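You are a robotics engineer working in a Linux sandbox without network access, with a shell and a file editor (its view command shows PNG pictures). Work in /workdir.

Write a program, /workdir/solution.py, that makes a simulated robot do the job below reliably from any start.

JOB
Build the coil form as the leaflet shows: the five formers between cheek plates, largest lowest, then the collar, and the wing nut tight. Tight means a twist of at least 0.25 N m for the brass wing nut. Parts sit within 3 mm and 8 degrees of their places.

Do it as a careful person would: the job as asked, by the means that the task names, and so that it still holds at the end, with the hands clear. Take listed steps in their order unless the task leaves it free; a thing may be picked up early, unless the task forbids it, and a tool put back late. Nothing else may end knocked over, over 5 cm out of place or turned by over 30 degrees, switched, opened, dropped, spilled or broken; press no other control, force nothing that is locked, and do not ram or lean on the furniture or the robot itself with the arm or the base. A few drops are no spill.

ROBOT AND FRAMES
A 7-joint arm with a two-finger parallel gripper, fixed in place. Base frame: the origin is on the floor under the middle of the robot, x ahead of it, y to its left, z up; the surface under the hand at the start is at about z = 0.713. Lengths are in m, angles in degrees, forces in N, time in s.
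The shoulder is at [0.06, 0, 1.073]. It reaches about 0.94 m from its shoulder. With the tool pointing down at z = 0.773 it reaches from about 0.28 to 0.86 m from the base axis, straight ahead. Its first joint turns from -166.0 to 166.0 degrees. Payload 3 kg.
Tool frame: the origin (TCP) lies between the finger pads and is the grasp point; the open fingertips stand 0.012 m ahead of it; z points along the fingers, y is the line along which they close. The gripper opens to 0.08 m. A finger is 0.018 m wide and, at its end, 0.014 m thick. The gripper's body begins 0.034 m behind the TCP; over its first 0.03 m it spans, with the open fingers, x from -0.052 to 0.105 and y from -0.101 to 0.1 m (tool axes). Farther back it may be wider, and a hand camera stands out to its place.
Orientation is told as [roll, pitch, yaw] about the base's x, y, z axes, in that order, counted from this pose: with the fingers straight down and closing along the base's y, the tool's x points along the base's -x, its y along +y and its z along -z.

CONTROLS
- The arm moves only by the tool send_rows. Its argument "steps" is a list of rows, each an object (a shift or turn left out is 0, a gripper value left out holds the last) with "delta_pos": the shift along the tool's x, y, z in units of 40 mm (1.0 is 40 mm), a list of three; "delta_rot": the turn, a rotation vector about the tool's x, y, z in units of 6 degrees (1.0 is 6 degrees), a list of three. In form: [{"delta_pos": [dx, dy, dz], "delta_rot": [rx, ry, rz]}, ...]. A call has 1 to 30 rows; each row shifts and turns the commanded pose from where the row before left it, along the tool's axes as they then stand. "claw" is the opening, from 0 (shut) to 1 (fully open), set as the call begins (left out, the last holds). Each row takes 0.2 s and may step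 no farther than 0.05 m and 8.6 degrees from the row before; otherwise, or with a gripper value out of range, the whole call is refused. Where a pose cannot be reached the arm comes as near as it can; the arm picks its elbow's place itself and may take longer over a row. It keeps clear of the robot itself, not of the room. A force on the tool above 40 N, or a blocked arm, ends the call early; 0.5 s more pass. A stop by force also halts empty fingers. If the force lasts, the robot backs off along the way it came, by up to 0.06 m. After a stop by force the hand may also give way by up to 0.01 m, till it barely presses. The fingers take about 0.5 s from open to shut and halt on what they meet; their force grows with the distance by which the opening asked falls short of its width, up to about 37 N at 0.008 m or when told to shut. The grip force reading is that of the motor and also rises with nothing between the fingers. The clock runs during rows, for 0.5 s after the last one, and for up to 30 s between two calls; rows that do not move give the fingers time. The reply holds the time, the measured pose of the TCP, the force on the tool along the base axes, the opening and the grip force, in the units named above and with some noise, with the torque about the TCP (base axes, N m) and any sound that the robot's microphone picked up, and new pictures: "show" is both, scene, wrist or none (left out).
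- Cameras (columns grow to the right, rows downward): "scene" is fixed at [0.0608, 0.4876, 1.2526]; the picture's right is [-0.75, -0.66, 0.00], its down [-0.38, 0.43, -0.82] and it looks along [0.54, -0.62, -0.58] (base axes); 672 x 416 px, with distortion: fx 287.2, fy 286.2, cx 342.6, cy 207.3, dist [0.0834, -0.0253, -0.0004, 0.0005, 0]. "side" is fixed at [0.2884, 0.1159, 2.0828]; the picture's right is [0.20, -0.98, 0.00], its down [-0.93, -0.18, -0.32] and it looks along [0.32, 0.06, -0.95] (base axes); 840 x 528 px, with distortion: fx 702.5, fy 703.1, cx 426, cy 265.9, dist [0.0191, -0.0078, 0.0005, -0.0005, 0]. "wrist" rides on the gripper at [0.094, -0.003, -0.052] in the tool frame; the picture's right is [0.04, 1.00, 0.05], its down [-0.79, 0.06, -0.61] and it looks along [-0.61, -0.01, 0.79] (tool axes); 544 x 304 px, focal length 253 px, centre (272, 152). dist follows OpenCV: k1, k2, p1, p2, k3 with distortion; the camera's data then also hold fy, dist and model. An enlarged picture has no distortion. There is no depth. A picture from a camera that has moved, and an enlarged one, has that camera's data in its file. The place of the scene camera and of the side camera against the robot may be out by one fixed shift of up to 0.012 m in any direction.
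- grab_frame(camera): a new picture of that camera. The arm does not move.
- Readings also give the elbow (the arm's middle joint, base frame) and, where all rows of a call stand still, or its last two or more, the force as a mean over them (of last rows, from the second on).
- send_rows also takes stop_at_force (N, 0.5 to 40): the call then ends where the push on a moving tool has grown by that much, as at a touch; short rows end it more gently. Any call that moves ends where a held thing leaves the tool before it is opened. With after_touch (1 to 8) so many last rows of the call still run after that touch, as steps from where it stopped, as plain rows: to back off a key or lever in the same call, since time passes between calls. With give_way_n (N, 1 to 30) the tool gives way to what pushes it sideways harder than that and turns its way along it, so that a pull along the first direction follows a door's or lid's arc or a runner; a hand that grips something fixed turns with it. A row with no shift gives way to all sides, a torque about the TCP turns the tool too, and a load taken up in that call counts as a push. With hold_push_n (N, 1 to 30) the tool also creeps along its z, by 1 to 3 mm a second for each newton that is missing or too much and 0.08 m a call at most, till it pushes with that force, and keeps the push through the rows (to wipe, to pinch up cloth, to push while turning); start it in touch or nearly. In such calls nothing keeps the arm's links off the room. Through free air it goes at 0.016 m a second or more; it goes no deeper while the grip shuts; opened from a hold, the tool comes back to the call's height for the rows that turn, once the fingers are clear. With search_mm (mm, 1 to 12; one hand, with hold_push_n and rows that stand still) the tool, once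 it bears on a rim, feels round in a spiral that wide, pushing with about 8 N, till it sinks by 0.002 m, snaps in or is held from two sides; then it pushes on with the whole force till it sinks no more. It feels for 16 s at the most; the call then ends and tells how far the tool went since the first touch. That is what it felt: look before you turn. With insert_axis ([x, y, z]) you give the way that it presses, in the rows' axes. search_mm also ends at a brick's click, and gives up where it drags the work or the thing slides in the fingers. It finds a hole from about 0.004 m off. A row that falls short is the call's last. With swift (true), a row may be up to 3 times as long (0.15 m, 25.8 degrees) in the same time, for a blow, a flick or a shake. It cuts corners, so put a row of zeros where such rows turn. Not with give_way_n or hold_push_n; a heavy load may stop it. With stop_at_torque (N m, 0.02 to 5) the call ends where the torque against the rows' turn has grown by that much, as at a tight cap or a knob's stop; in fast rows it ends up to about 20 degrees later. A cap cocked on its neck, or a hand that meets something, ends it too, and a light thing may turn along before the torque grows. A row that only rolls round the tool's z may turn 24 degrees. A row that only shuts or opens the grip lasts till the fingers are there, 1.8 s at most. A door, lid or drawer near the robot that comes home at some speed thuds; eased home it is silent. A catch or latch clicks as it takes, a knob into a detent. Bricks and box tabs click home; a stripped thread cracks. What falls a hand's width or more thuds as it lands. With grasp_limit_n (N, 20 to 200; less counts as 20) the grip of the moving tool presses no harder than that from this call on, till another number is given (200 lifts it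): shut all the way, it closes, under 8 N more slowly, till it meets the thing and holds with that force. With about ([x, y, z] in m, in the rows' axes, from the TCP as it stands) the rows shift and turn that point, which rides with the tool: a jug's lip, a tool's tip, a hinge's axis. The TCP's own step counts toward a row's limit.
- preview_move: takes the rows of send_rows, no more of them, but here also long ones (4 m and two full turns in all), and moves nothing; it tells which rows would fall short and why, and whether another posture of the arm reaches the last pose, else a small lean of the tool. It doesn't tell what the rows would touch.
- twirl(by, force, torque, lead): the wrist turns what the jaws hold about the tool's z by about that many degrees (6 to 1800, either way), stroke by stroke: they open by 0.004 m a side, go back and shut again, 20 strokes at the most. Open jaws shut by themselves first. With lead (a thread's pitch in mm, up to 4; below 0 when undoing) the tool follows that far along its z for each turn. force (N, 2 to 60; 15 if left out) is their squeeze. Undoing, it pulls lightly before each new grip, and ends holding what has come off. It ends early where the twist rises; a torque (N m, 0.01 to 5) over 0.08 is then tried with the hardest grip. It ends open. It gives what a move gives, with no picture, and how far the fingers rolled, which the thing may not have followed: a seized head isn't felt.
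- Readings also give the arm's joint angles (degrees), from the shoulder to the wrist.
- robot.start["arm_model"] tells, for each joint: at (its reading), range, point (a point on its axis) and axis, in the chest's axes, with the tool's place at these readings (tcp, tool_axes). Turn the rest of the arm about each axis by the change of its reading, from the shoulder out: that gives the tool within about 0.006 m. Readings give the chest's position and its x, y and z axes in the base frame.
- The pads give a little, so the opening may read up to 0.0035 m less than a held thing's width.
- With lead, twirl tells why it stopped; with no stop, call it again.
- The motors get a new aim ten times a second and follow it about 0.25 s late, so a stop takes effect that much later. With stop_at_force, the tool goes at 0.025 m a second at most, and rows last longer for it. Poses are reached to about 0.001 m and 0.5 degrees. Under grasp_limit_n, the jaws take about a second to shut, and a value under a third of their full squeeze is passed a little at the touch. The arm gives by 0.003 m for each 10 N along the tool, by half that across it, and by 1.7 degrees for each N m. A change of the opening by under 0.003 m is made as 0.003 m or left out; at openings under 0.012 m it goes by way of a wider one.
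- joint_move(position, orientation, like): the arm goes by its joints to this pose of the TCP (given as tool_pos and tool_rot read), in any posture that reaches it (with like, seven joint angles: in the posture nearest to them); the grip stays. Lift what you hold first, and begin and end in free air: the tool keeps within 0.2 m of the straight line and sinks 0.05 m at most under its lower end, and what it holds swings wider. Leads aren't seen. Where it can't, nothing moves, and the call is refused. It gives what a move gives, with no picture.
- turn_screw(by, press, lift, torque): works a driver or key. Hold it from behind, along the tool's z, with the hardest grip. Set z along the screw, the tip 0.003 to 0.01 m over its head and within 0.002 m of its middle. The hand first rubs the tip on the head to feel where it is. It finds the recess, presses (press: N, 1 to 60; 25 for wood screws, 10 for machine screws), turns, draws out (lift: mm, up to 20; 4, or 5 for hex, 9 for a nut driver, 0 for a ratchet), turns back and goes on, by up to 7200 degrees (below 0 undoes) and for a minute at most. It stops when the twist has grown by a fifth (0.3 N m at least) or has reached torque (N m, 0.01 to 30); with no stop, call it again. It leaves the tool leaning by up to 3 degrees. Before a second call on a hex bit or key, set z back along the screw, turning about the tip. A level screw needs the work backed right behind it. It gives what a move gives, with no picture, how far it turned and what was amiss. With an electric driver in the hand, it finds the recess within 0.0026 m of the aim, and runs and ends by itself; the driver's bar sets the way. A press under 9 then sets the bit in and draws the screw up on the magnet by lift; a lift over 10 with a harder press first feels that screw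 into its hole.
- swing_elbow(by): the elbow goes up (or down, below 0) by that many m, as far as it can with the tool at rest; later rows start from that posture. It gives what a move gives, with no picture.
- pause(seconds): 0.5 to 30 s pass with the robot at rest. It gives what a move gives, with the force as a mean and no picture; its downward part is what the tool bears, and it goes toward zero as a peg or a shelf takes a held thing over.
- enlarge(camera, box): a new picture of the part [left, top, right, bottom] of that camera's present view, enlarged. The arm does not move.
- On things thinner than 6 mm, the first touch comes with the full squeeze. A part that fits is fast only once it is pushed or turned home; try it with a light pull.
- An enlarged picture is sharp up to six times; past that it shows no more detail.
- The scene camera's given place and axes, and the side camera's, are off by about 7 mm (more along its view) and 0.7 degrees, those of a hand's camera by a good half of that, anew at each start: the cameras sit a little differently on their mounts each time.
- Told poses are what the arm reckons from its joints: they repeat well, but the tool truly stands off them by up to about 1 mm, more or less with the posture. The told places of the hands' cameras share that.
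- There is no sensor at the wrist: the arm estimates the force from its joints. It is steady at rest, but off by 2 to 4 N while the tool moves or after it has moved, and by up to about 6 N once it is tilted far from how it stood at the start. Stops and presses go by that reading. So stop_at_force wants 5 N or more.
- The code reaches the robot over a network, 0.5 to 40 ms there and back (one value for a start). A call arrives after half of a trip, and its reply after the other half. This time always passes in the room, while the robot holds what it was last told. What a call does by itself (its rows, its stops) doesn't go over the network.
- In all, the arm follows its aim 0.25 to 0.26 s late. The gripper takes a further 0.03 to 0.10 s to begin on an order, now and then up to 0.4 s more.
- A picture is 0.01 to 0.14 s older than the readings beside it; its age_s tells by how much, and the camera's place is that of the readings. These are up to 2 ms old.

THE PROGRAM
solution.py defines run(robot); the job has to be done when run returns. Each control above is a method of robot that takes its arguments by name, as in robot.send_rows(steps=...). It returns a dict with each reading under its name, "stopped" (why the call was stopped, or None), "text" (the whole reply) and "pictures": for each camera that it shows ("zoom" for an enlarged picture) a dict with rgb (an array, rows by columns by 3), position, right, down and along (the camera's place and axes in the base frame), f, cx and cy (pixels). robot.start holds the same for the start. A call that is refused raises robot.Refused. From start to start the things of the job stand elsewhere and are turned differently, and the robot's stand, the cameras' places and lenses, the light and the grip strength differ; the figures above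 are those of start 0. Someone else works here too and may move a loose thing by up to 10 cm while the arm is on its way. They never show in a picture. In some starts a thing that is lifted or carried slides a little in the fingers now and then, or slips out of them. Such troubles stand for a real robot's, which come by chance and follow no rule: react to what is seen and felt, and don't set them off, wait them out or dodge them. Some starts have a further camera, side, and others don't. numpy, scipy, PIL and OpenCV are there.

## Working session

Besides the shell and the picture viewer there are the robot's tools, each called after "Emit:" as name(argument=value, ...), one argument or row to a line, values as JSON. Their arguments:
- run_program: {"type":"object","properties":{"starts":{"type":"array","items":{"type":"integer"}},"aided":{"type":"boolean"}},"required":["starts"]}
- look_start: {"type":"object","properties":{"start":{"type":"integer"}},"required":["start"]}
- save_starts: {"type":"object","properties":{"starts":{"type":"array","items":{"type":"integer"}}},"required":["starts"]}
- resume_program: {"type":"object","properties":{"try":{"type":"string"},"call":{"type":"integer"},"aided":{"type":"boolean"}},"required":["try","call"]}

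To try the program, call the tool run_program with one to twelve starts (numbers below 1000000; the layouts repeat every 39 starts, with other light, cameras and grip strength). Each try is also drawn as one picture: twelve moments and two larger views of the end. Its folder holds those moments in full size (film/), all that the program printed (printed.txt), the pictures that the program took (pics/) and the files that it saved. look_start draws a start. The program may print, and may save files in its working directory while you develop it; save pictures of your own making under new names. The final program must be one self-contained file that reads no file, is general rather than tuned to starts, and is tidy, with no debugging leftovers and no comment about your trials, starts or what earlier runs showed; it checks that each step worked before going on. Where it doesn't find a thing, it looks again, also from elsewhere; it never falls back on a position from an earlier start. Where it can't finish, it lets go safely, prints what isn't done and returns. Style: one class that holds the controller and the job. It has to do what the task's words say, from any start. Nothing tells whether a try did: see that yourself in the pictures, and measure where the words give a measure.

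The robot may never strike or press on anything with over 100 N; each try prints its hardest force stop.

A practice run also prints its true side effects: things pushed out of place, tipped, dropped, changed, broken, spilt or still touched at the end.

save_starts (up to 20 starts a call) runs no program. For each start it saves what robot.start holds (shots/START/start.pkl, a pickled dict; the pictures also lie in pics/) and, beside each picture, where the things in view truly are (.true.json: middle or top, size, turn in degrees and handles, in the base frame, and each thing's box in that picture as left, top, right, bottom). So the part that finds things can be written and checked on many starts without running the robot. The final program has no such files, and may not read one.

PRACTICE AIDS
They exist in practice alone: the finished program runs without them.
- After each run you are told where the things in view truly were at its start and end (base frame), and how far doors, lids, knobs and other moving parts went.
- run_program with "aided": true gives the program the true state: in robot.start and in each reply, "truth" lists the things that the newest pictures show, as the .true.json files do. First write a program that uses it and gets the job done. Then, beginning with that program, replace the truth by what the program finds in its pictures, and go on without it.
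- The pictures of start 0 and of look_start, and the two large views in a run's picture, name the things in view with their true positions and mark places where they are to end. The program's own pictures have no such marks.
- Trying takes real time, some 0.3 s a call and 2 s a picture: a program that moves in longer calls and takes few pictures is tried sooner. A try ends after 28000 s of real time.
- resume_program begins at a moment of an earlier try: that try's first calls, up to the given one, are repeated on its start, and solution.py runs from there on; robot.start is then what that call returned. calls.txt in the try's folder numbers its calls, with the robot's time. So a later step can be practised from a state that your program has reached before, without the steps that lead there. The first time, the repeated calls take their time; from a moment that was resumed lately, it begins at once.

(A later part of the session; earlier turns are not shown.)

```bash
cd /workdir && cat src/a_geometry.py
```

```text
"""Builds the coil form: plates and formers on the arbor, then the collar and the wing nut."""
import collections
import functools
import itertools

import cv2
import numpy as np
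from scipy.optimize import least_squares
from scipy.spatial import ConvexHull
from scipy.spatial.transform import Rotation

MM = 0.001
UP = np.array([0.0, 0.0, 1.0])


# ---------------------------------------------------------------- poses, as 4 x 4 matrices

def frame(axes=np.eye(3), origin=(0, 0, 0)):
    pose = np.eye(4)
    pose[:3, :3], pose[:3, 3] = axes, origin
    return pose


def shift(x=0.0, y=0.0, z=0.0):
    return frame(origin=(x, y, z))


def turn(x=0.0, y=0.0, z=0.0):
    """A turn by a rotation vector in degrees."""
    return frame(cv2.Rodrigues(np.radians([float(x), float(y), float(z)]))[0])


def inverse(pose):
    return np.linalg.inv(pose)


def carry(pose, points):
    return np.asarray(points) @ pose[:3, :3].T + pose[:3, 3]


def rotation_vector(pose):
    return Rotation.from_matrix(pose[:3, :3]).as_rotvec(degrees=True)


def yaw_of(pose):
    return np.degrees(np.arctan2(-pose[0, 1], pose[1, 1]))


def tilt_of(pose):
    return np.degrees(np.arccos(np.clip(pose[2, 2], -1, 1)))


def spun(pose, degrees):
    """The pose turned about the vertical through its own origin."""
    return frame((turn(z=degrees) @ pose)[:3, :3], pose[:3, 3])


def upright(pose, z=None):
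    """The pose without its tilt, and at another height if one is given."""
    return shift(*pose[:2, 3], pose[2, 3] if z is None else z) @ turn(z=yaw_of(pose))


def apart(a, b):
    """Level distance between two poses."""
    return np.hypot(*(a[:2, 3] - b[:2, 3]))


def unit(vectors):
    return vectors / np.maximum(np.linalg.norm(vectors, axis=-1, keepdims=True), 1e-12)


# ---------------------------------------------------------------- shapes

def outline(length, width, radius, z):
    """The corners of a level rectangle with rounded corners."""
    arc = np.linspace(0, np.pi / 2, 9 if radius else 1)
    corners = []
    for quarter, (sx, sy) in enumerate([(1, 1), (-1, 1), (-1, -1), (1, -1)]):
        for angle in arc + quarter * np.pi / 2:
            corners.append((sx * (length / 2 - radius) + radius * np.cos(angle),
                            sy * (width / 2 - radius) + radius * np.sin(angle), z))
    return np.array(corners)


def circle(diameter, z):
    return outline(diameter, diameter, diameter / 2, z)


def box(x, y, z):
    return np.array(list(itertools.product(x, y, z)), float)


def faces_of(corners):
    """The planes that bound the convex hull of some corners."""
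    return np.unique(ConvexHull(corners).equations.round(7), axis=0)


def build_shape(solids, rims, scale, spacing):
    """A union of convex solids, given by their corners in mm, with rims drawn on level faces.

    Each sample of its edges holds a point, the piece of edge it stands for and the normals
    of the two faces that meet there. A rim comes with 1 if it faces up and -1 if down.
    """
    solids = [np.vstack(corners) * MM * scale for corners in solids]
    lines = []
    for corners in solids:
        hull = ConvexHull(corners)
        for face, (triangle, neighbours) in enumerate(zip(hull.simplices, hull.neighbors)):
            for k, other in enumerate(neighbours):
                first, second = hull.equations[[face, other], :3]
                if other > face and first @ second < 0.9999:
                    lines.append((*corners[np.delete(triangle, k)], first, second))
    for rim, facing in rims:
        rim = rim * MM * scale
        lines += [(a, b, facing * UP, 0 * UP) for a, b in zip(rim, np.roll(rim, 1, 0))]
    edges = []
    for a, b, first, second in lines:
        count = int(np.ceil(np.linalg.norm(b - a) / (spacing * MM * scale) - 1e-6))
        edges += [(a + (b - a) * (k + 0.5) / count, (b - a) / count, first, second)
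                  for k in range(count)]
    corners = np.vstack(solids)
    return {"edges": np.array(edges), "solids": [faces_of(c) for c in solids],
            "corners": corners, "width": 2 * np.linalg.norm(corners[:, :2], axis=1).max()}


def hidden(faces, points, eye, margin):
    """Which points a convex solid, grown by a margin, hides from the eye."""
    near = points @ faces[:, :3].T + faces[:, 3] - margin
    slope = near - (faces[:, :3] @ eye + faces[:, 3] - margin)
    crossing = near / np.where(slope == 0, 1e-12, slope)
    enters = np.where(slope >= 0, crossing, 0).max(1)
    leaves = np.where(slope < 0, crossing, 1).min(1)
    return np.maximum(enters, 0) < np.minimum(leaves, 1)


def seen_edges(shape, pose, eye, covers=()):
    """The outline and the creases that the eye sees: points and pieces, in the shape's frame."""
    points, pieces, first, second = shape["edges"].transpose(1, 0, 2)
    local_eye = carry(inverse(pose), eye)
    sight = local_eye - points
    one, two = (first * sight).sum(1) > 0, (second * sight).sum(1) > 0
    drawn = (one != two) | (one & ((first * second).sum(1) < 0.85))
    points, pieces = points[drawn], pieces[drawn]
    seen = np.ones(len(points), bool)
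    for faces in shape["solids"]:
        seen &= ~hidden(faces, points, local_eye, -0.03 * MM)
    for cover, place in covers:
        back = inverse(place)
        for faces in cover["solids"]:
            seen &= ~hidden(faces, carry(back @ pose, points), carry(back, eye), 0.7 * MM)
    return points[seen], pieces[seen]


# ---------------------------------------------------------------- pictures

def make_view(picture):
    """A picture together with the pose of its camera as told."""
    axes = np.column_stack([picture["right"], picture["down"], picture["along"]])
    told = frame(Rotation.from_matrix(axes).as_matrix(), picture["position"])
    image = cv2.GaussianBlur(np.asarray(picture["rgb"], np.float32), (0, 0), 0.7)
    return dict(picture, told=told, camera=told, image=image, covers=[])


def project(view, points):
    local = (np.asarray(points) - view["camera"][:3, 3]) @ view["camera"][:3, :3]
    depth = np.maximum(local[..., 2], 1e-3)
    x, y = local[..., 0] / depth, local[..., 1] / depth
    if "dist" in view:
        square = np.minimum(x * x + y * y, 2.5)
        gain = 1 + view["dist"][0] * square + view["dist"][1] * square ** 2
        x, y = x * gain, y * gain
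    return np.stack([view["cx"] - 0.5 + view["f"] * x,
                     view["cy"] - 0.5 + view.get("fy", view["f"]) * y], -1)


def in_picture(view, pixels, border=3):
    rows, columns = view["image"].shape[:2]
    return ((pixels >= border) & (pixels < [columns - border, rows - border])).all(-1)


def sample(view, pixels):
    pixels = pixels.astype(np.float32)
    return cv2.remap(view["image"], pixels[..., 0], pixels[..., 1], cv2.INTER_LINEAR,
                     borderMode=cv2.BORDER_REPLICATE)


def trace(view, shape, pose, reach):
    """Looks across each expected edge, as far as reach, for the edge in the picture.

    Returns the shape's points, where they were found, the edges' normals, the size of a
    pixel there, how clear each find is (0 to 1) and the length it stands for.
    """
    points, pieces = seen_edges(shape, pose, view["camera"][:3, 3], view["covers"])
    inside = in_picture(view, project(view, carry(pose, points)))
    points, pieces = points[inside], pieces[inside]
    if len(points) < 2:
        return None
    pixels = project(view, carry(pose, points))
    along = project(view, carry(pose, points + pieces)) - pixels
    size = carry(inverse(view["camera"]) @ pose, points)[:, 2] / view["f"]
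    length = np.linalg.norm(along, axis=1) * size
    along = unit(along)
    normal = along[:, ::-1] * [-1, 1]
    span = np.maximum(reach / size, 1.5)[:, None]
    steps = np.arange(-np.ceil(span.max()) - 2, np.ceil(span.max()) + 2.1, 0.5)
    line = pixels[:, None] + steps[:, None] * normal[:, None]
    profile = np.mean([sample(view, line + k * along[:, None]) for k in (-3, -1.5, 0, 1.5, 3)], 0)
    slope = np.linalg.norm(profile[:, 2:] - profile[:, :-2], axis=2)
    before, peak, after, steps = slope[:, :-2], slope[:, 1:-1], slope[:, 2:], steps[2:-2]
    clear = ((peak > before) & (peak >= after) & (abs(steps) <= span)) * peak ** 2 / (peak ** 2 + 16)
    best = np.arange(len(points)), (clear * np.exp(-(steps / span) ** 2)).argmax(1)
    offset = steps + 0.25 * (before - after) / np.minimum(before - 2 * peak + after, -1e-6)
    found = pixels + np.where(clear > 0, offset, 0)[best][:, None] * normal
    return points, found, normal, size, clear[best], length


def adjust(sightings, values, reaches, prior):
    """Varies the values till the (view, shape, pose) triples they give lie on the edges seen."""
    for reach in np.multiply(reaches, MM):
        traces = [trace(*sighting, reach) for sighting in sightings(values)]

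        def misfit(trial):
            errors = [prior(trial)]
            for (view, _, pose), edge in zip(sightings(trial), traces):
                if edge is not None:
                    points, found, normal, size, clear, length = edge
                    off = ((project(view, carry(pose, points)) - found) * normal).sum(1) * size
                    off /= np.maximum(reach / 4, size / 3)
                    errors.append(np.sign(off) * np.sqrt(np.log1p(off ** 2) * clear * length / (4 * MM)))
            return np.concatenate(errors)

        values = least_squares(misfit, values, max_nfev=6).x
    return values
```

```bash
cd /workdir && cat src/b_vision.py
```

```text
def edge_field(image, faintest):
    """The direction of the colour edge at each pixel, as a doubled angle; faint edges count less."""
    across = cv2.Sobel(image, cv2.CV_32F, 1, 0, scale=1 / 8)
    down = cv2.Sobel(image, cv2.CV_32F, 0, 1, scale=1 / 8)
    xx, yy, xy = [cv2.GaussianBlur((a * b).sum(2), (0, 0), 1.0)
                  for a, b in [(across, across), (down, down), (across, down)]]
    grain = faintest * (1 + np.median(xx + yy))
    return np.dstack([yy - xx, -2 * xy]) / (xx + yy + grain)[..., None]


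def doubled(pieces):
    """Pieces of edge as doubled angles, keeping their lengths."""
    x, y = pieces.T
    return np.column_stack([x * x - y * y, 2 * x * y]) / np.maximum(np.hypot(x, y), 1e-12)[:, None]


def agreement(shape, pose, views):
    """How well the edges in the pictures bear out a shape at this pose, from 0 to 1."""
    agreed, expected = 0.0, 1e-9
    for view in views:
        if "field" not in view:
            view["field"] = edge_field(view["image"], 0.05)
        points, pieces = seen_edges(shape, pose, view["camera"][:3, 3], view["covers"])
        pixels = project(view, carry(pose, points))
        inside = in_picture(view, pixels)
        along = doubled(project(view, carry(pose, points + pieces)) - pixels)[inside]
        columns, rows = np.rint(pixels[inside]).astype(int).T
        agreed += (view["field"][rows, columns] * along).sum()
        expected += np.linalg.norm(along, axis=1).sum()
    return agreed / max(expected, 150)


def coloured(image, colour):
    """Where a picture has a colour, given as a range of hue and a range of saturation."""
    hue, saturation, _ = cv2.split(cv2.cvtColor(image / 255, cv2.COLOR_RGB2HSV))
    hue_from, hue_to, palest, richest = colour
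    return ((hue - hue_from) % 360 <= hue_to - hue_from) & (saturation >= palest) & (saturation <= richest)


def match(shape, pose, view, half, yaws, step, count=1):
    """Slides and spins a shape over a level square round a pose; gives the best (score, pose)."""
    overhead = pose[:3, 3] + 100 * UP
    top = seen_edges(shape, pose, overhead)[0]
    level = np.median(carry(pose, top)[:, 2])
    top = top[np.linalg.norm(top[:, :2], axis=1) > 0.17 * shape["width"]]
    eye = view["camera"][:3, 3] if half < 0.05 else overhead
    rim, span = int((shape["width"] / 2 + 0.012) / step), int(half / step)
    ticks = np.arange(-rim - span, rim + span + 1) * step
    x, y = np.meshgrid(ticks + pose[0, 3], ticks + pose[1, 3])
    pixels = project(view, np.dstack([x, y, np.full_like(x, level)]))
    blur = 0.35 * step * view["f"] / np.linalg.norm(view["camera"][:3, 3] - pose[:3, 3])
    plan = sample({"image": cv2.GaussianBlur(view["image"], (0, 0), blur)}, pixels)
    field = np.dstack([edge_field(plan, 0.3 if step < MM else 2), coloured(plan, shape["colour"]) - 1.0])
    field = np.where(in_picture(view, pixels)[..., None], field, [0, 0, -0.5]).astype(np.float32)

    def flat(points):
        cast = eye + (points - eye) * ((level - eye[2]) / (points[:, 2:] - eye[2]))
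        return (cast - pose[:3, 3])[:, :2] / step + rim

    scores = []
    for yaw in yaws:
        placed = spun(pose, yaw)
        points, pieces = seen_edges(shape, placed, eye)
        cells = flat(carry(placed, points))
        along = doubled(flat(carry(placed, points + pieces)) - cells)
        used = (abs(carry(placed, points)[:, 2] - level) < 0.017) & (abs(cells - rim) < rim).all(1)
        cells, along = cells[used], along[used]
        face = flat(carry(placed, top * [0.75, 0.75, 1])).clip(0, 2 * rim)
        template = np.zeros((2 * rim + 1, 2 * rim + 1, 3), np.float32)
        np.add.at(template[..., :2], tuple(np.rint(cells).astype(int).T[::-1]),
                  along / np.linalg.norm(along, axis=1).sum())
        np.add.at(template[..., 2], tuple(np.rint(face).astype(int).T[::-1]), 0.5 / len(face))
        scores.append(cv2.matchTemplate(field, template, cv2.TM_CCORR))
    best, which, places = np.max(scores, 0), np.argmax(scores, 0), []
    for _ in range(count):
        row, column = np.unravel_index(best.argmax(), best.shape)
        offset = shift((column - span) * step, (row - span) * step)
        places.append((best[row, column], offset @ spun(pose, yaws[which[row, column]])))
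        cv2.circle(best, (int(column), int(row)), int(shape["width"] / 4 / step), -1, -1)
    return places


def nudged(pose, values):
    """The pose shifted (mm) and turned about its origin (degrees), in the base's axes."""
    return frame((turn(*values[3:6]) @ pose)[:3, :3], pose[:3, 3] + values[:3] * MM)


def fit(shape, pose, views, tilt=0.1, height=8.0, reaches=(3, 1.5, 0.8, 0.5)):
    """Refines a pose whose tilt (degrees) and height (mm) are about that unsure."""
    unsure = np.array([20, 20, height, tilt, tilt, 20])
    values = adjust(lambda v: [(view, shape, nudged(pose, v)) for view in views],
                    np.zeros(6), reaches, lambda v: v / unsure)
    pose = nudged(pose, values)
    return agreement(shape, pose, views), pose


def colour_share(shape, pose, view):
    """How much of a part's face, between its outline and its hole, shows the part's colour."""
    points = seen_edges(shape, pose, view["camera"][:3, 3], view["covers"])[0]
    points = points[np.linalg.norm(points[:, :2], axis=1) > 0.19 * shape["width"]]
    pixels = project(view, carry(pose, points * [0.75, 0.75, 1]))
    pixels = pixels[None, in_picture(view, pixels)]
    return coloured(sample(view, pixels), shape["colour"]).mean() if pixels.size else 0.0


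def locate(shape, pose, views, half, yaws):
    """Finds a part near a pose, at that height and tilt unless others fit clearly better."""
    likeness, matched = match(shape, pose, views[0], half, yaws, 0.0007)[0]
    if likeness < 0.15:
        return 0.0, pose
    pose = max((fit(shape, start, views[:1], tilt=0.03, height=0.03) for start in (matched, pose)),
               key=lambda found: found[0])[1]
    score = agreement(shape, pose, views)
    for tilt in (0.03, 15):
        freer = fit(shape, pose, views, tilt, reaches=(5, 3, 1.5, 0.8, 0.5))
        if freer[0] > score + 0.04 + 0.008 * max(0.0, min(20, tilt_of(freer[1])) - tilt_of(pose)):
            score, pose = freer
    if score > 0.5 and colour_share(shape, pose, views[0]) < 0.3:
        return 0.0, pose
    return score, pose


# ---------------------------------------------------------------- the kit, in mm at its usual size

SLABS = {  # length, width, radius of the corners, thickness
    "cheek plate": (108, 56, 16.3, 5),
    "red former": (92, 44, 19.2, 14),
    "yellow former": (82, 40, 17.3, 14),
    "green former": (72, 36, 15.2, 14),
    "blue former": (62, 32, 13.2, 14),
    "white former": (52, 28, 11.2, 14),
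}
PLATE, *FORMERS = SLABS
COLLAR, NUT, ARBOR = "collar", "wing nut", "arbor"
ORDER = [kind for former in FORMERS for kind in (PLATE, former)] + [PLATE, COLLAR, NUT]
COLOURS = {  # hue from, hue to, least and most saturation
    PLATE: (-25, 36, 0.12, 1), "red former": (-18, 20, 0.35, 1), "yellow former": (30, 72, 0.25, 1),
    "green former": (90, 170, 0.18, 1), "blue former": (185, 245, 0.25, 1),
    "white former": (0, 360, 0, 0.55), COLLAR: (0, 360, 0, 0.55), NUT: (12, 70, 0.25, 1),
    ARBOR: (95, 205, 0.07, 0.75),
}
FLANGE_TOP, SHOULDER, STUD_TOP = 30, 126.4, 148.8  # heights on the arbor
BOARD_TOP, BATTEN_TOP = 9, 19  # heights over the bench at which the parts are laid out
NUT_RESTS = [(0, 0), (90, 17), (90, -17), (124, 0), (180, 0)]  # how the nut can lie: tilt and roll
WING = [(7, 1.7), (12.5, 3), (19.6, 9.6), (22.5, 13.8), (21.4, 19.4), (19, 22), (13.4, 21), (7, 11.3)]


@functools.cache
def kit_shapes(scale):
    """The shape of each thing: x runs along it and the origin is the middle of its underside."""
    shapes = {}
    for kind, (length, width, radius, height) in SLABS.items():
        body = [outline(length, width, radius, z) for z in (0, height)]
        shapes[kind] = build_shape([body], [(outline(16.6, 10.6, 0, height), 1)], scale, 2)
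    shapes[COLLAR] = build_shape([[circle(32, 0.4), circle(32, 10.2), circle(30.4, 11)]],
                                 [(circle(10.3, 11), 1)], scale, 1.6)
    wings = [[(side * x, y, z) for x, z in WING for y in (-1.8, 1.8)] for side in (1, -1)]
    shapes[NUT] = build_shape([[circle(17.8, 0.2), circle(17.8, 12)]] + wings,
                              [(circle(8.9, 12), 1), (circle(8.9, 0.2), -1)], scale, 1.2)
    shapes[ARBOR] = build_shape([
        [outline(143.7 + 6 * np.cos(a), 103.7 + 6 * np.cos(a), 0, 12.6 + side * (6 + 3 * np.sin(a)))
         for a in np.radians([0, 30, 60, 90]) for side in (1, -1)],
        [circle(43.8, 21.6), circle(43.8, FLANGE_TOP - 0.7), circle(42.3, FLANGE_TOP)],
        [outline(16, 10, 0, FLANGE_TOP), outline(16, 10, 0, SHOULDER), outline(10.6, 5.4, 0, 129.4)],
        [circle(8, SHOULDER), circle(8, STUD_TOP - 1.3), circle(6.1, STUD_TOP)]], [], scale, 2)
    return {kind: dict(shape, colour=COLOURS[kind]) for kind, shape in shapes.items()}


# ---------------------------------------------------------------- the hand, in mm in the tool's frame

DOWN = frame(np.diag([1.0, -1.0, -1.0]))  # fingers down, the camera towards x


@functools.cache
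def hand_shape(opening):
    """Fingers at an opening in whole mm, then body, cable box, camera, its bracket and wrist."""
    solids = []
    for side in (1, -1):
        def across(near, far):
            return side * (opening / 2 + near), side * (opening / 2 + far)
        solids += [[box((-9, 9), across(0, 14), (-6.5, 12))],
                   [box((-10.5, 10.5), across(7, 15), (-6.5,)),
                    box((-10.5, 10.5), across(10, 26.5), (-27, -36))]]
    solids += [[box((-21, 21), (-105, 105), (-33,)), box((-33, 33), (-108, 108), (-90, -104))],
               [box((-56, -20), (-40, 40), (-54, -104))],
               [box((72, 125), (-35, 35), (-33, -95))],
               [box((20, 110), (-20, 20), (-80, -104))],
               [circle(116, -100), circle(116, -290)]]
    return build_shape(solids, [], 1, 8)


def hand_pose(heading, lean=0.0, roll=0.0):
    """The camera's side faces the heading; lean lifts the camera, roll lifts a finger."""
    return turn(z=heading) @ turn(x=roll) @ turn(y=-lean) @ DOWN


def tip_depth(lean):
    """How far the fingers' lowest corner lies under the tool's origin."""
    return 0.012 * np.cos(np.radians(lean)) + 0.009 * abs(np.sin(np.radians(lean)))


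def gap(one, others):
    """The least distance from a (shape, pose) to other such pairs; below 0 where they overlap."""
    least = 1.0
    for other in others:
        for (shape, pose), (solid, place) in [(one, other), (other, one)]:
            points = carry(inverse(place) @ pose, shape["edges"][:, 0])
            for faces in solid["solids"]:
                least = min(least, (points @ faces[:, :3].T + faces[:, 3]).max(1).min())
    return least


def lowest(shape, pose):
    return carry(pose, shape["corners"])[:, 2].min()


def posture(pose, shoulder):
    """With the elbow up: the arm's stretch, and the wrist's swivel, bend and twist in degrees."""
    upper, lower, crank, offset, hand = 0.3266, 0.3928, np.radians(12.1), 0.088, 0.207
    x, y, z = pose[:3, :3].T
    twist = np.radians(np.arange(-225, 135, 2.0))[:, None]
    outward, hinge = y * np.sin(twist) - x * np.cos(twist), x * np.sin(twist) + y * np.cos(twist)
    wrist = pose[:3, 3] - hand * z - offset * outward - shoulder
    stretch, ahead = np.linalg.norm(wrist, axis=1), unit(wrist * [1, 1, 0])
    fold = np.arccos(np.minimum(1, (stretch ** 2 + lower ** 2 - upper ** 2) / (2 * stretch * lower)))
    pitch = (np.arcsin(wrist[:, 2] / stretch) - fold - crank)[:, None]
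    forearm = ahead * np.cos(pitch) + UP * np.sin(pitch)
    swivel = np.arccos((ahead[:, 0] * hinge[:, 1] - ahead[:, 1] * hinge[:, 0]).clip(-1, 1))
    best = (30 * abs((hinge * forearm).sum(1)) + swivel).argmin()
    bend = np.arctan2(forearm[best] @ outward[best], forearm[best] @ z)
    return stretch[best], *np.degrees([swivel[best], bend, twist[best, 0]])
```

```bash
cd /workdir && sed -n 1,470p src/c_job.py
```

```text
STATIONS = [  # to view the arbor from: heading, lean, roll; place beyond, beside and over the stud
    (180, 5, 0, -0.04, 0, 0.15), (180, 0, 0, -0.03, 0.1, 0.11), (180, 0, 0, -0.03, -0.1, 0.11),
    (180, 0, -25, -0.02, -0.07, 0.06), (180, 0, 25, -0.02, 0.07, 0.06), (180, 25, 0, 0, 0, 0.05),
    (180, -15, 0, -0.08, 0, 0.04), (270, 0, 0, 0, 0, 0.07), (180, 0, 0, 0, 0, 0.07),
    (90, 25, 0, 0, 0, 0.05), (90, 0, 0, 0, 0, 0.07), (10, 0, 0, 0, 0, 0.07)]
ATTEMPTS = 18  # at each step
START_TWIST = -115  # the wrist's twist at the start of a stroke on the nut
LEAD = 1.25 * MM  # how far the nut goes down in one turn
TIGHT = 0.45  # N m; well over what is asked, since the torque reads roughly


class CoilFormBuilder:
    """Moves the arm, finds the kit with the hand's camera and stacks it on the arbor.

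    A step that does not work raises RuntimeError, and the part is then tried afresh.
    """

    def __init__(self, robot):
        self.robot = robot
        self.troubles = RuntimeError, robot.Refused
        self.reading = robot.start
        self.aim = self.tool()
        self.shoulder = np.add(robot.start["chest position"], robot.start["arm_model"]["point"][1])
        self.lens = make_view(robot.start["pictures"]["wrist"])
        self.bracket = inverse(self.aim) @ self.lens["told"]  # the camera in the tool, as told
        self.mount = np.eye(4)  # by how much it truly sits off that
        self.closeup = None  # the latest close picture of a part
        self.overview = None  # the edges in the latest picture of a part's surroundings
        self.bench = self.shoulder[2] - 0.36  # a first guess at its height
        self.scale = 1.0
        self.shapes = kit_shapes(self.scale)
        self.arbor = None
        self.loose = []  # the parts still lying about, each with its kind and pose
        self.last_seen = {}  # where to begin looking for a kind of part that has gone
        self.barred = []  # poses of the tool at which a grip has just gone wrong
        self.stack = []  # the kinds on the arbor, lowest first
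        self.astray = False  # whether a part has left the hand and not been seen since
        self.nut_height = None  # of the nut's underside, once it is on the stud
        self.held = None  # the part in the hand; its "grip" is its pose in the tool's frame

    # ------------------------------------------------------------ moving

    def tool(self):
        axes = Rotation.from_euler("xyz", self.reading["tool_rot"], degrees=True).as_matrix()
        return frame(axes @ np.diag([-1, 1, -1]), self.reading["tool_pos"])

    def bearing(self, pose):
        x, y = pose[:2, 3] - self.shoulder[:2]
        return np.degrees(np.arctan2(y, x))

    def strain(self, *poses):
        """0 for easy poses, rising towards the arm's limits; from 1 on they are out of reach."""
        worst = 0.0
        for pose in poses:
            stretch, swivel, bend, twist = posture(pose, self.shoulder)
            twist = abs(twist + 45) + swivel * np.clip((20 - bend) / 20, 0, 1)
            worst = max(worst, (stretch - 0.685) / 0.03, (0.3 - stretch) / 0.07, (swivel - 70) / 35,
                        min(0.8, (24 - bend) / 20), (-10 - bend) / 15, (twist - 140) / 20)
            # The leaflet stands behind the arbor, so the wrist had best not reach far beyond that.
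            wrist = (pose @ shift(z=-0.2) - self.arbor)[:3, 3]
            worst = max(worst, min(0.95, carry(turn(z=-self.bearing(self.arbor)), wrist)[0] / 0.1 - 0.8))
        return worst

    def rows(self, start, goal, stride, swing):
        """Rows from pose to pose that keep within reach and turn the way the wrist can go."""
        first, last = posture(start, self.shoulder), posture(goal, self.shoulder)
        able = self.bearing(goal) - self.bearing(start) - last[3] + first[3]
        if apart(start, goal) < 0.1 and abs(yaw_of(goal @ inverse(start))) < 20:
            able = 0
        spin = able + (yaw_of(goal) - yaw_of(start) - able + 180) % 360 - 180
        rest = rotation_vector(inverse(spun(start, spin)) @ goal)
        ends = np.array([start[:3, 3], goal[:3, 3]]) - self.shoulder
        nearest = min(0.38, *np.hypot(ends[:, 0], ends[:, 1]))

        def on_the_way(share):
            point = ends[0] + share * (ends[1] - ends[0])
            point[:2] *= max(1, nearest / np.hypot(*point[:2]))
            pose = frame((spun(start, spin * share) @ turn(*rest * share))[:3, :3], point + self.shoulder)
            return self.drawn_in(pose, max(0.707, first[0], last[0]) + 0.001)

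        least = max(np.linalg.norm(ends[1] - ends[0]) / stride, (abs(spin) + np.linalg.norm(rest)) / swing)
        for count in itertools.count(int(least) + 1):
            poses = [on_the_way(share) for share in np.linspace(0, 1, count + 1)]
            steps = [inverse(before) @ after for before, after in zip(poses, poses[1:])]
            if max(np.linalg.norm(step[:3, 3]) for step in steps) < 0.045:
                return [{"delta_pos": (step[:3, 3] / 0.04).tolist(),
                         "delta_rot": (rotation_vector(step) / 6).tolist()} for step in steps]

    def advance(self, *goals, stride=0.035, swing=8.0, **options):
        """Goes through the poses in turn; False if a touch or a twist ended the move early."""
        rows = []
        for start, goal in zip((self.aim,) + goals, goals):
            rows += self.rows(start, goal, stride, swing) + [{}]
        for first in range(0, len(rows), 30):
            self.reading = self.robot.send_rows(steps=rows[first:first + 30], **options)
            if self.reading["stopped"]:
                break
        miss = inverse(goals[-1]) @ self.tool()
        arrived = not self.reading["stopped"]
        if arrived:
            self.aim = goals[-1] @ frame(turn(*rotation_vector(miss) / 4)[:3, :3], miss[:3, 3] / 4)
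        else:
            self.aim = self.tool()
        if self.held and self.reading["grip_width"] < self.held["width"] - 0.006:
            raise RuntimeError(f"the {self.held['kind']} slipped out of the fingers")
        if arrived and (np.linalg.norm(miss[:3, 3]) > 0.008 or tilt_of(miss) > 3):
            self.aim = self.tool()
            raise RuntimeError("the arm fell short of its aim")
        return arrived

    def move(self, *goals, **options):
        if not self.advance(*goals, **options):
            raise RuntimeError(f"the arm was stopped: {self.reading['stopped']}")

    def settle(self, goal):
        """Goes to a nearby pose as exactly as the arm can."""
        for _ in range(5):
            self.move(goal)
            miss = inverse(goal) @ self.tool()
            if apart(goal, self.tool()) < 0.5 * MM and np.linalg.norm(rotation_vector(miss)) < 0.5:
                return

    def touch(self, goal, force=7.0):
        """Goes slowly towards a pose, the slower the nearer it is; True if something was met."""
        stride = np.clip(np.linalg.norm((goal - self.aim)[:3, 3]) / 8, 0.0025, 0.005)
        return not self.advance(goal, stride=stride, stop_at_force=force)

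    def raised(self, pose):
        """The pose, lifted so that the hand and what it holds pass over the arbor."""
        if self.arbor is None:
            return pose
        bottom = lowest(hand_shape(80), pose)
        if self.held:
            bottom = min(bottom, lowest(self.shapes[self.held["kind"]], pose @ self.held["grip"]))
        return shift(z=max(0, self.on_arbor(STUD_TOP)[2, 3] + 0.025 - bottom)) @ pose

    def beside(self, pose, ahead, left):
        """The pose shifted away from the robot and to the left, as the robot sees it."""
        return shift(*carry(turn(z=self.bearing(pose)), [ahead, left, 0])) @ pose

    def drawn_in(self, pose, stretch=0.707):
        """The pose, brought nearer as far as the arm's length asks."""
        while posture(pose, self.shoulder)[0] > stretch:
            pose = self.beside(pose, -0.002, 0)
        return pose

    def travel(self, goal, **options):
        """Goes up and across to over a pose, and keeps the elbow high."""
        self.move(self.raised(self.aim), self.raised(goal), **options)
        if abs(self.reading["joint angles"][2]) > 25:
            self.reading = self.robot.swing_elbow(by=0.2)

    def jaws(self, opening):
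        self.reading = self.robot.send_rows(steps=[{}] * 3, claw=float(np.clip(opening / 0.08, 0, 1)))

    # ------------------------------------------------------------ looking

    def look(self, points=None, margin=0.0):
        """A picture from the hand's camera, enlarged round some points if they are given."""
        if points is None:
            picture = self.robot.grab_frame(camera="wrist")["pictures"]["wrist"]
        else:
            size = np.array(self.lens["image"].shape[1::-1], float)
            spread = box((-margin, margin), (-margin, margin), (0,))
            pixels = project(dict(self.lens, camera=self.tool() @ self.bracket @ self.mount),
                             (points[:, None] + spread).reshape(-1, 3)).clip(0, size)
            half = size / 2 * np.clip((np.ptp(pixels, axis=0) / size).max(), 1 / 6, 1)
            middle = ((pixels.min(0) + pixels.max(0)) / 2).clip(half, size - half)
            bounds = np.concatenate([middle - half, middle + half]).tolist()
            picture = self.robot.enlarge(camera="wrist", box=bounds)["pictures"]["zoom"]
        view = make_view(picture)
        view["camera"] = view["told"] @ self.mount
        fingers = hand_shape(round(self.reading["grip_width"] / MM))["solids"][:4]
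        view["covers"] = [({"solids": fingers}, self.tool())]
        return view

    def look_at(self, kind, pose, margin):
        view = self.look(carry(pose, self.shapes[kind]["corners"]), margin)
        view["covers"] += [(self.shapes[ARBOR], self.arbor)] + self.stacked()
        return view

    def plumb(self, seen, expected):
        """A pose just seen, moved along the line of sight till it is over or under the one expected."""
        eye = self.tool() @ self.bracket @ self.mount
        return shift(*(seen - eye)[:3, 3] * (apart(eye, expected) / apart(eye, seen) - 1)) @ seen

    def overlook(self, spot):
        """Takes the camera to where it has a good view of a spot and its surroundings."""
        poses = []
        for lean, distance in itertools.product((15, 8, 0, -10), (0.33, 0.4)):
            pose = hand_pose(self.bearing(spot) + 180, lean)
            pose[:3, 3] = spot[:3, 3] - carry(pose @ self.bracket, [0, 0, distance])
            poses.append(self.raised(pose))
        pose = self.drawn_in(min(poses, key=lambda pose: max(0.5, self.strain(pose))))
        self.travel(pose, **({} if self.held else {"claw": 1.0}))

    def on_arbor(self, height):
        return self.arbor @ shift(z=height * MM * self.scale)

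    def seat(self, index):
        """Where the part with this number in the order belongs."""
        below = sum(self.shapes[kind]["corners"][:, 2].max() for kind in ORDER[:index])
        return self.on_arbor(FLANGE_TOP) @ shift(z=below)

    def stacked(self):
        """The shapes and poses of what lies on the arbor under the nut."""
        return [(self.shapes[kind], self.seat(index)) for index, kind in enumerate(self.stack) if kind != NUT]

    # ------------------------------------------------------------ the arbor

    def spot_arbor(self, guess, half, heights=(0,)):
        """Looks round a guess for the arbor's base, or for its top plate; gives its pose or None."""
        kind, mark = ARBOR, np.eye(4)
        if self.stack:
            kind = PLATE
            mark = inverse(self.arbor) @ self.seat(min(10, (len(self.stack) - 1) // 2 * 2))
        wide, best = self.look(), (0.56, None)
        places = [place for z in heights for place in
                  match(self.shapes[kind], shift(z=z) @ guess @ mark, wide, half, range(-90, 90, 5), 0.0025, 3)]
        for score, pose in sorted(places, key=lambda place: -place[0])[:4]:
            if score > 0.22 and best[0] < 0.72:
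                pose = pose @ inverse(mark)
                score, pose = fit(self.shapes[ARBOR], pose, [self.view_base(pose, 0.025)],
                                  height=50, reaches=(10, 6, 4, 2, 1))
                best = max(best, (score, upright(pose)), key=lambda found: found[0])
        return best[1]

    def view_base(self, arbor, margin):
        return self.view_arbor(arbor, outline(150, 110, 0, 20), margin)

    def view_stud(self, margin):
        return self.view_arbor(self.arbor, box((-8, 8), (-8, 8), (110, STUD_TOP)), margin)

    def view_arbor(self, arbor, corners, margin):
        """A close picture of a part of the arbor, knowing what hides it."""
        view = self.look(carry(arbor, corners * MM * self.scale), margin)
        view["covers"] += [(shape, arbor @ inverse(self.arbor) @ seat) for shape, seat in self.stacked()]
        if self.held:
            view["covers"].append((self.shapes[self.held["kind"]], self.tool() @ self.held["grip"]))
        return view

    def find_arbor(self):
        """Looks along the bench from high up till the arbor is seen."""
        here = self.bearing(self.aim)
        bearings = sorted(range(-60, 121, 30), key=lambda bearing: abs(bearing - here) + abs(bearing - 30))
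        for radius, bearing in itertools.product((0.47, 0.6), bearings):
            outward = shift(*self.shoulder[:2], self.bench) @ turn(z=bearing)
            self.travel(outward @ shift(radius, 0, 0.34) @ hand_pose(180, 5), claw=1.0)
            pose = self.spot_arbor(outward @ shift(radius + 0.12), 0.3, np.arange(-2, 3) * 0.022)
            if pose is not None:
                return pose
        raise RuntimeError("the arbor was not found")

    def calibrate(self):
        """Views the arbor from all round, to learn its place, the kit's size and how the camera sits."""
        self.mount, self.scale, self.shapes = np.eye(4), 1.0, kit_shapes(1.0)
        first = self.find_arbor()
        whole, corners = self.shapes[ARBOR], outline(0.15, 0.11, 0, 0.02)
        unsure = np.array([4, 4, 6, 0.5, 0.5, 0.5, 200, 200, 10, 20, 6])
        expected = np.r_[np.zeros(8), (self.bench - first[2, 3]) / MM, 0, 0]
        sightings, views = [], []

        def prior(values):
            return (values - expected) / unsure

        def adopt(values):
            self.mount, self.scale = nudged(np.eye(4), values[:6]), 1 + values[10] / 100
            self.arbor = nudged(first, np.r_[values[6:9], 0, 0, values[9]])
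            return self.arbor @ frame(np.eye(3) * self.scale)

        def discord(values):
            sized = adopt(values)
            return np.ravel([carry(inverse(told @ self.mount) @ sized, corners) - self.scale * seen
                             for told, seen in sightings])

        def reconcile(pose):
            told = self.tool() @ self.bracket
            sightings.append((told, carry(inverse(told @ self.mount) @ pose, corners * self.scale) / self.scale))
            values = least_squares(lambda v: np.r_[discord(v) / 0.005, prior(v)], expected).x
            if abs(discord(values)).max() > 0.014:
                raise RuntimeError("the arbor moved while it was being measured")
            self.shapes = kit_shapes(self.scale)
            return values

        def outlines(values, shape=whole):
            sized = adopt(values)
            return [(dict(view, camera=view["told"] @ self.mount), shape, sized) for view in views]

        values, misses = reconcile(first), 0
        for heading, lean, roll, *offset in STATIONS:
            top = shift(*self.on_arbor(STUD_TOP)[:3, 3]) @ turn(z=self.bearing(self.arbor))
            station = self.drawn_in(self.raised(top @ shift(*offset) @ hand_pose(heading, lean, roll)))
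            if self.strain(station) < 1:
                self.travel(station)
                pose = self.spot_arbor(self.arbor, 0.045)
                misses = misses + 1 if pose is None else 0
                if misses > 1:
                    raise RuntimeError("the arbor was lost from view while it was being measured")
                if pose is not None:
                    values = reconcile(pose)
                    views += [self.view_base(self.arbor, 0.01), self.view_stud(0.012)]
        values = adjust(outlines, values, (5, 3, 1.5), prior)
        # The light shifts the rounded edges of the base, so that in the end they count for less.
        crisp = dict(whole, edges=whole["edges"].copy())
        crisp["edges"][np.hypot(*whole["edges"][:, 0, :2].T) > 0.03, 1] /= 6
        values = adjust(lambda v: outlines(v, crisp), values, (3, 1.5, 0.8, 0.5), prior)
        scores = [agreement(shape, pose, [view]) for view, shape, pose in outlines(values)]
        self.shapes = kit_shapes(self.scale)
        if np.percentile(scores[::2], 25) < 0.55:
            raise RuntimeError("the arbor could not be measured")

    def refind_arbor(self):
        """Looks for an arbor that no longer stands where it stood."""
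        for side in (0.16, -0.16, 0):
            self.overlook(self.beside(self.arbor, 0, side))
            pose = self.spot_arbor(self.arbor, 0.14)
            if pose is not None:
                self.arbor = upright(pose, self.arbor[2, 3])
                return
        raise RuntimeError("the arbor is not where it was")

    def check_arbor(self, stance):
        """Measures the arbor from both sides of a stance, a pose of the tool in the arbor's frame."""
        stations = [self.drawn_in(self.raised(self.arbor @ stance @ shift(y=y))) for y in (0.08, -0.08)]
        views = []
        for station in sorted(stations, key=lambda pose: apart(pose, self.aim)):
            self.travel(station)
            views += [self.view_base(self.arbor, 0.008), self.view_stud(0.008)]
        score, pose = fit(self.shapes[ARBOR], self.arbor, views, tilt=0.003, height=0.03)
        if min(score, agreement(self.shapes[ARBOR], pose, views[2:]) + 0.15) < 0.47:
            self.refind_arbor()
            raise RuntimeError("the arbor was not seen where it stood")
        self.arbor = upright(pose)

    # ------------------------------------------------------------ the loose parts

    def inspect(self, kind, pose, half=0.012, spin=12, earlier=()):
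        """Takes a close look at a part expected near a pose; gives its exact pose or None."""
        self.closeup = self.look_at(kind, pose, half)
        yaws = [0] if kind == COLLAR else range(-spin, spin + 1, 3)
        score, pose = locate(self.shapes[kind], pose, [self.closeup, *earlier], half, yaws)
        if kind == COLLAR:
            pose = pose @ turn(z=-yaw_of(pose))
        clear = score > (0.54 if kind == NUT else 0.64)
        return pose if clear and lowest(self.shapes[kind], pose) > self.arbor[2, 3] - 0.008 else None

    def candidates(self, kind, spot, view):
        """Likely poses of a kind of part round a spot, the likeliest first."""
        shape = self.shapes[kind]
        level = shift(*spot[:2, 3], self.on_arbor(BATTEN_TOP if kind == PLATE else BOARD_TOP)[2, 3])
        if kind == NUT:
            places = self.scan_for_nut(level)
        else:
            places = match(shape, level, view, 0.24, [0] if kind == COLLAR else range(0, 180, 5), 0.0015, 12)
        return [pose for score, pose in sorted(places, key=lambda place: -place[0]) if score > 0.3]

    def scan_for_nut(self, level):
        """Looks for the nut, however it lies, in enlarged pictures round a pose: (score, pose) pairs."""
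        shape, places = self.shapes[NUT], []
        for x, y in itertools.product((-0.096, 0, 0.096), repeat=2):
            tile = shift(x, y) @ level
            close = self.look(tile[None, :3, 3], 0.07)
            for tilt, roll in NUT_RESTS:
                resting = turn(x=tilt) @ turn(z=roll)
                resting = tile @ shift(z=-lowest(shape, resting)) @ resting
                yaws = range(0, 360 if tilt % 180 else 180, 10)
                places += [(*place, close) for place in match(shape, resting, close, 0.049, yaws, 0.001, 2)]
        places.sort(key=lambda place: -place[0])
        return [locate(shape, pose, [close], 0.008, range(-9, 10, 3)) for _, pose, close in places[:8]]

    def missing(self):
        """The kinds of the parts that are still needed but whose places are not known."""
        needed = collections.Counter(ORDER[len(self.stack):])
        return needed - collections.Counter(thing["kind"] for thing in self.loose)

    def vacant(self, kind, pose):
        """Whether a part could lie there without floating or cutting into a known thing."""
        return (lowest(self.shapes[kind], pose) < self.arbor[2, 3] + 0.035 and apart(pose, self.arbor) > 0.03
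                and all(apart(pose, thing["pose"]) > 0.03 for thing in self.known(kind))
                and gap((self.shapes[kind], pose), self.obstacles(pose)) > -0.0035)

    def survey(self, spot, wanted):
        """Checks the things known round a spot, and looks there for a kind of part and its company."""
        self.overlook(spot)
        view = self.look()
        view["covers"] += self.stacked()
        self.overview = dict(view, image=np.linalg.norm(edge_field(view["image"], 10), axis=2))

        def doubtful(kind, pose):
            return (apart(pose, spot) < 0.25 and in_picture(view, project(view, pose[:3, 3]), 40)
                    and agreement(self.shapes[kind], pose, [view]) < 0.3)

        if doubtful(ARBOR, self.arbor):
            pose = self.spot_arbor(self.arbor, 0.14)
            if pose is not None:
                self.arbor = upright(pose, self.arbor[2, 3])
        kinds = {PLATE} if wanted == PLATE else set(ORDER) - {PLATE}
        for thing in [thing for thing in self.loose if doubtful(thing["kind"], thing["pose"])]:
            if not self.confirm(thing):
                kinds.add(thing["kind"])
        for kind in [kind for kind in self.missing() if kind in kinds]:
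            misses = 0
            for rough in self.candidates(kind, spot, view):
                if self.missing()[kind] and misses < 4 and self.vacant(kind, rough):
                    pose = self.inspect(kind, rough)
                    if pose is not None and self.vacant(kind, pose):
                        self.loose.append({"kind": kind, "pose": pose})
                    else:
                        misses += 1

    def confirm(self, thing, earlier=()):
        """Measures a known part anew, and forgets it if it is not there."""
        pose = self.inspect(thing["kind"], thing["pose"], earlier=earlier)
        if pose is None:
            self.forget(thing)
        else:
            thing["pose"] = pose
        return pose is not None

    def forget(self, thing):
        self.loose = [other for other in self.loose if other is not thing]
        self.last_seen[thing["kind"]] = thing["pose"]

    def search(self, kind, count):
        """Looks for parts of a kind, first where they are likeliest, till so many are known."""
        side = 1 if kind == PLATE else -1
        likeliest = self.last_seen.get(kind, self.beside(self.arbor, -0.07, 0.255 * side))
        spots = [self.beside(self.arbor, ahead, aside * side)
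                 for ahead in (-0.16, 0.08) for aside in (0.36, 0.12, -0.12, -0.36)]
        for spot in [likeliest] + sorted(spots, key=lambda spot: apart(spot, likeliest)):
            if len(self.known(kind)) < count:
                self.survey(upright(spot, self.arbor[2, 3]), kind)

    def known(self, kind):
        return [thing for thing in self.loose if thing["kind"] == kind]

    def obstacles(self, pose, but=None):
        """The things near a pose that the hand has to keep off."""
        things = [(self.shapes[thing["kind"]], thing["pose"]) for thing in self.loose if thing is not but]
        things += [(self.shapes[ARBOR], self.arbor)] + self.stacked()[::2]
        return [(shape, place) for shape, place in things if apart(place, pose) < 0.17 + shape["width"] / 2]

    # ------------------------------------------------------------ gripping

    def laid_out(self, kind, pose):
        """Whether a part lies level and as high as it does on its board or its battens."""
        usual = self.on_arbor(BATTEN_TOP if kind == PLATE else BOARD_TOP)
        return tilt_of(pose) < 3 and abs((pose - usual)[2, 3]) < 0.003

    def grips(self, kind, pose):
        """Ways to hold a part, as (cost, pose of the tool in the part's frame, width held)."""
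        size, rolls = MM * self.scale, {0: 0}
        if kind in SLABS:
            length, width, radius, _ = np.multiply(SLABS[kind], size)
            flat = length / 2 - radius - 0.009
            tips = 0.0015 if kind != PLATE else -0.0065 if self.laid_out(kind, pose) else 0.0003
            ways = [(abs(lean - 20) / 60 + max(0.0, back - flat) * 60, end, back, lean)
                    for end in (0, 180) for lean in range(-10, 41, 10)
                    for back in (0.004, 0.4 * flat, 0.7 * flat, flat, flat + 0.006)]
        elif kind == COLLAR:
            width, tips = 32 * size, 0.0015
            ways = [(abs(lean - 10) / 60, end, 0.002, lean) for end in range(0, 360, 20) for lean in (0, 10, 25)]
        else:
            width, tips = 18 * size, 0.0025
            ways = [(0, end, 0, 0) for end in (0, 180)]
        if kind == PLATE and abs(pose[2, 1]) > 0.07:
            # The low edge of a plate that leans on a batten is best reached with a level hand.
            on_board = abs(lowest(self.shapes[kind], pose) - self.on_arbor(BOARD_TOP)[2, 3]) < 0.004
```

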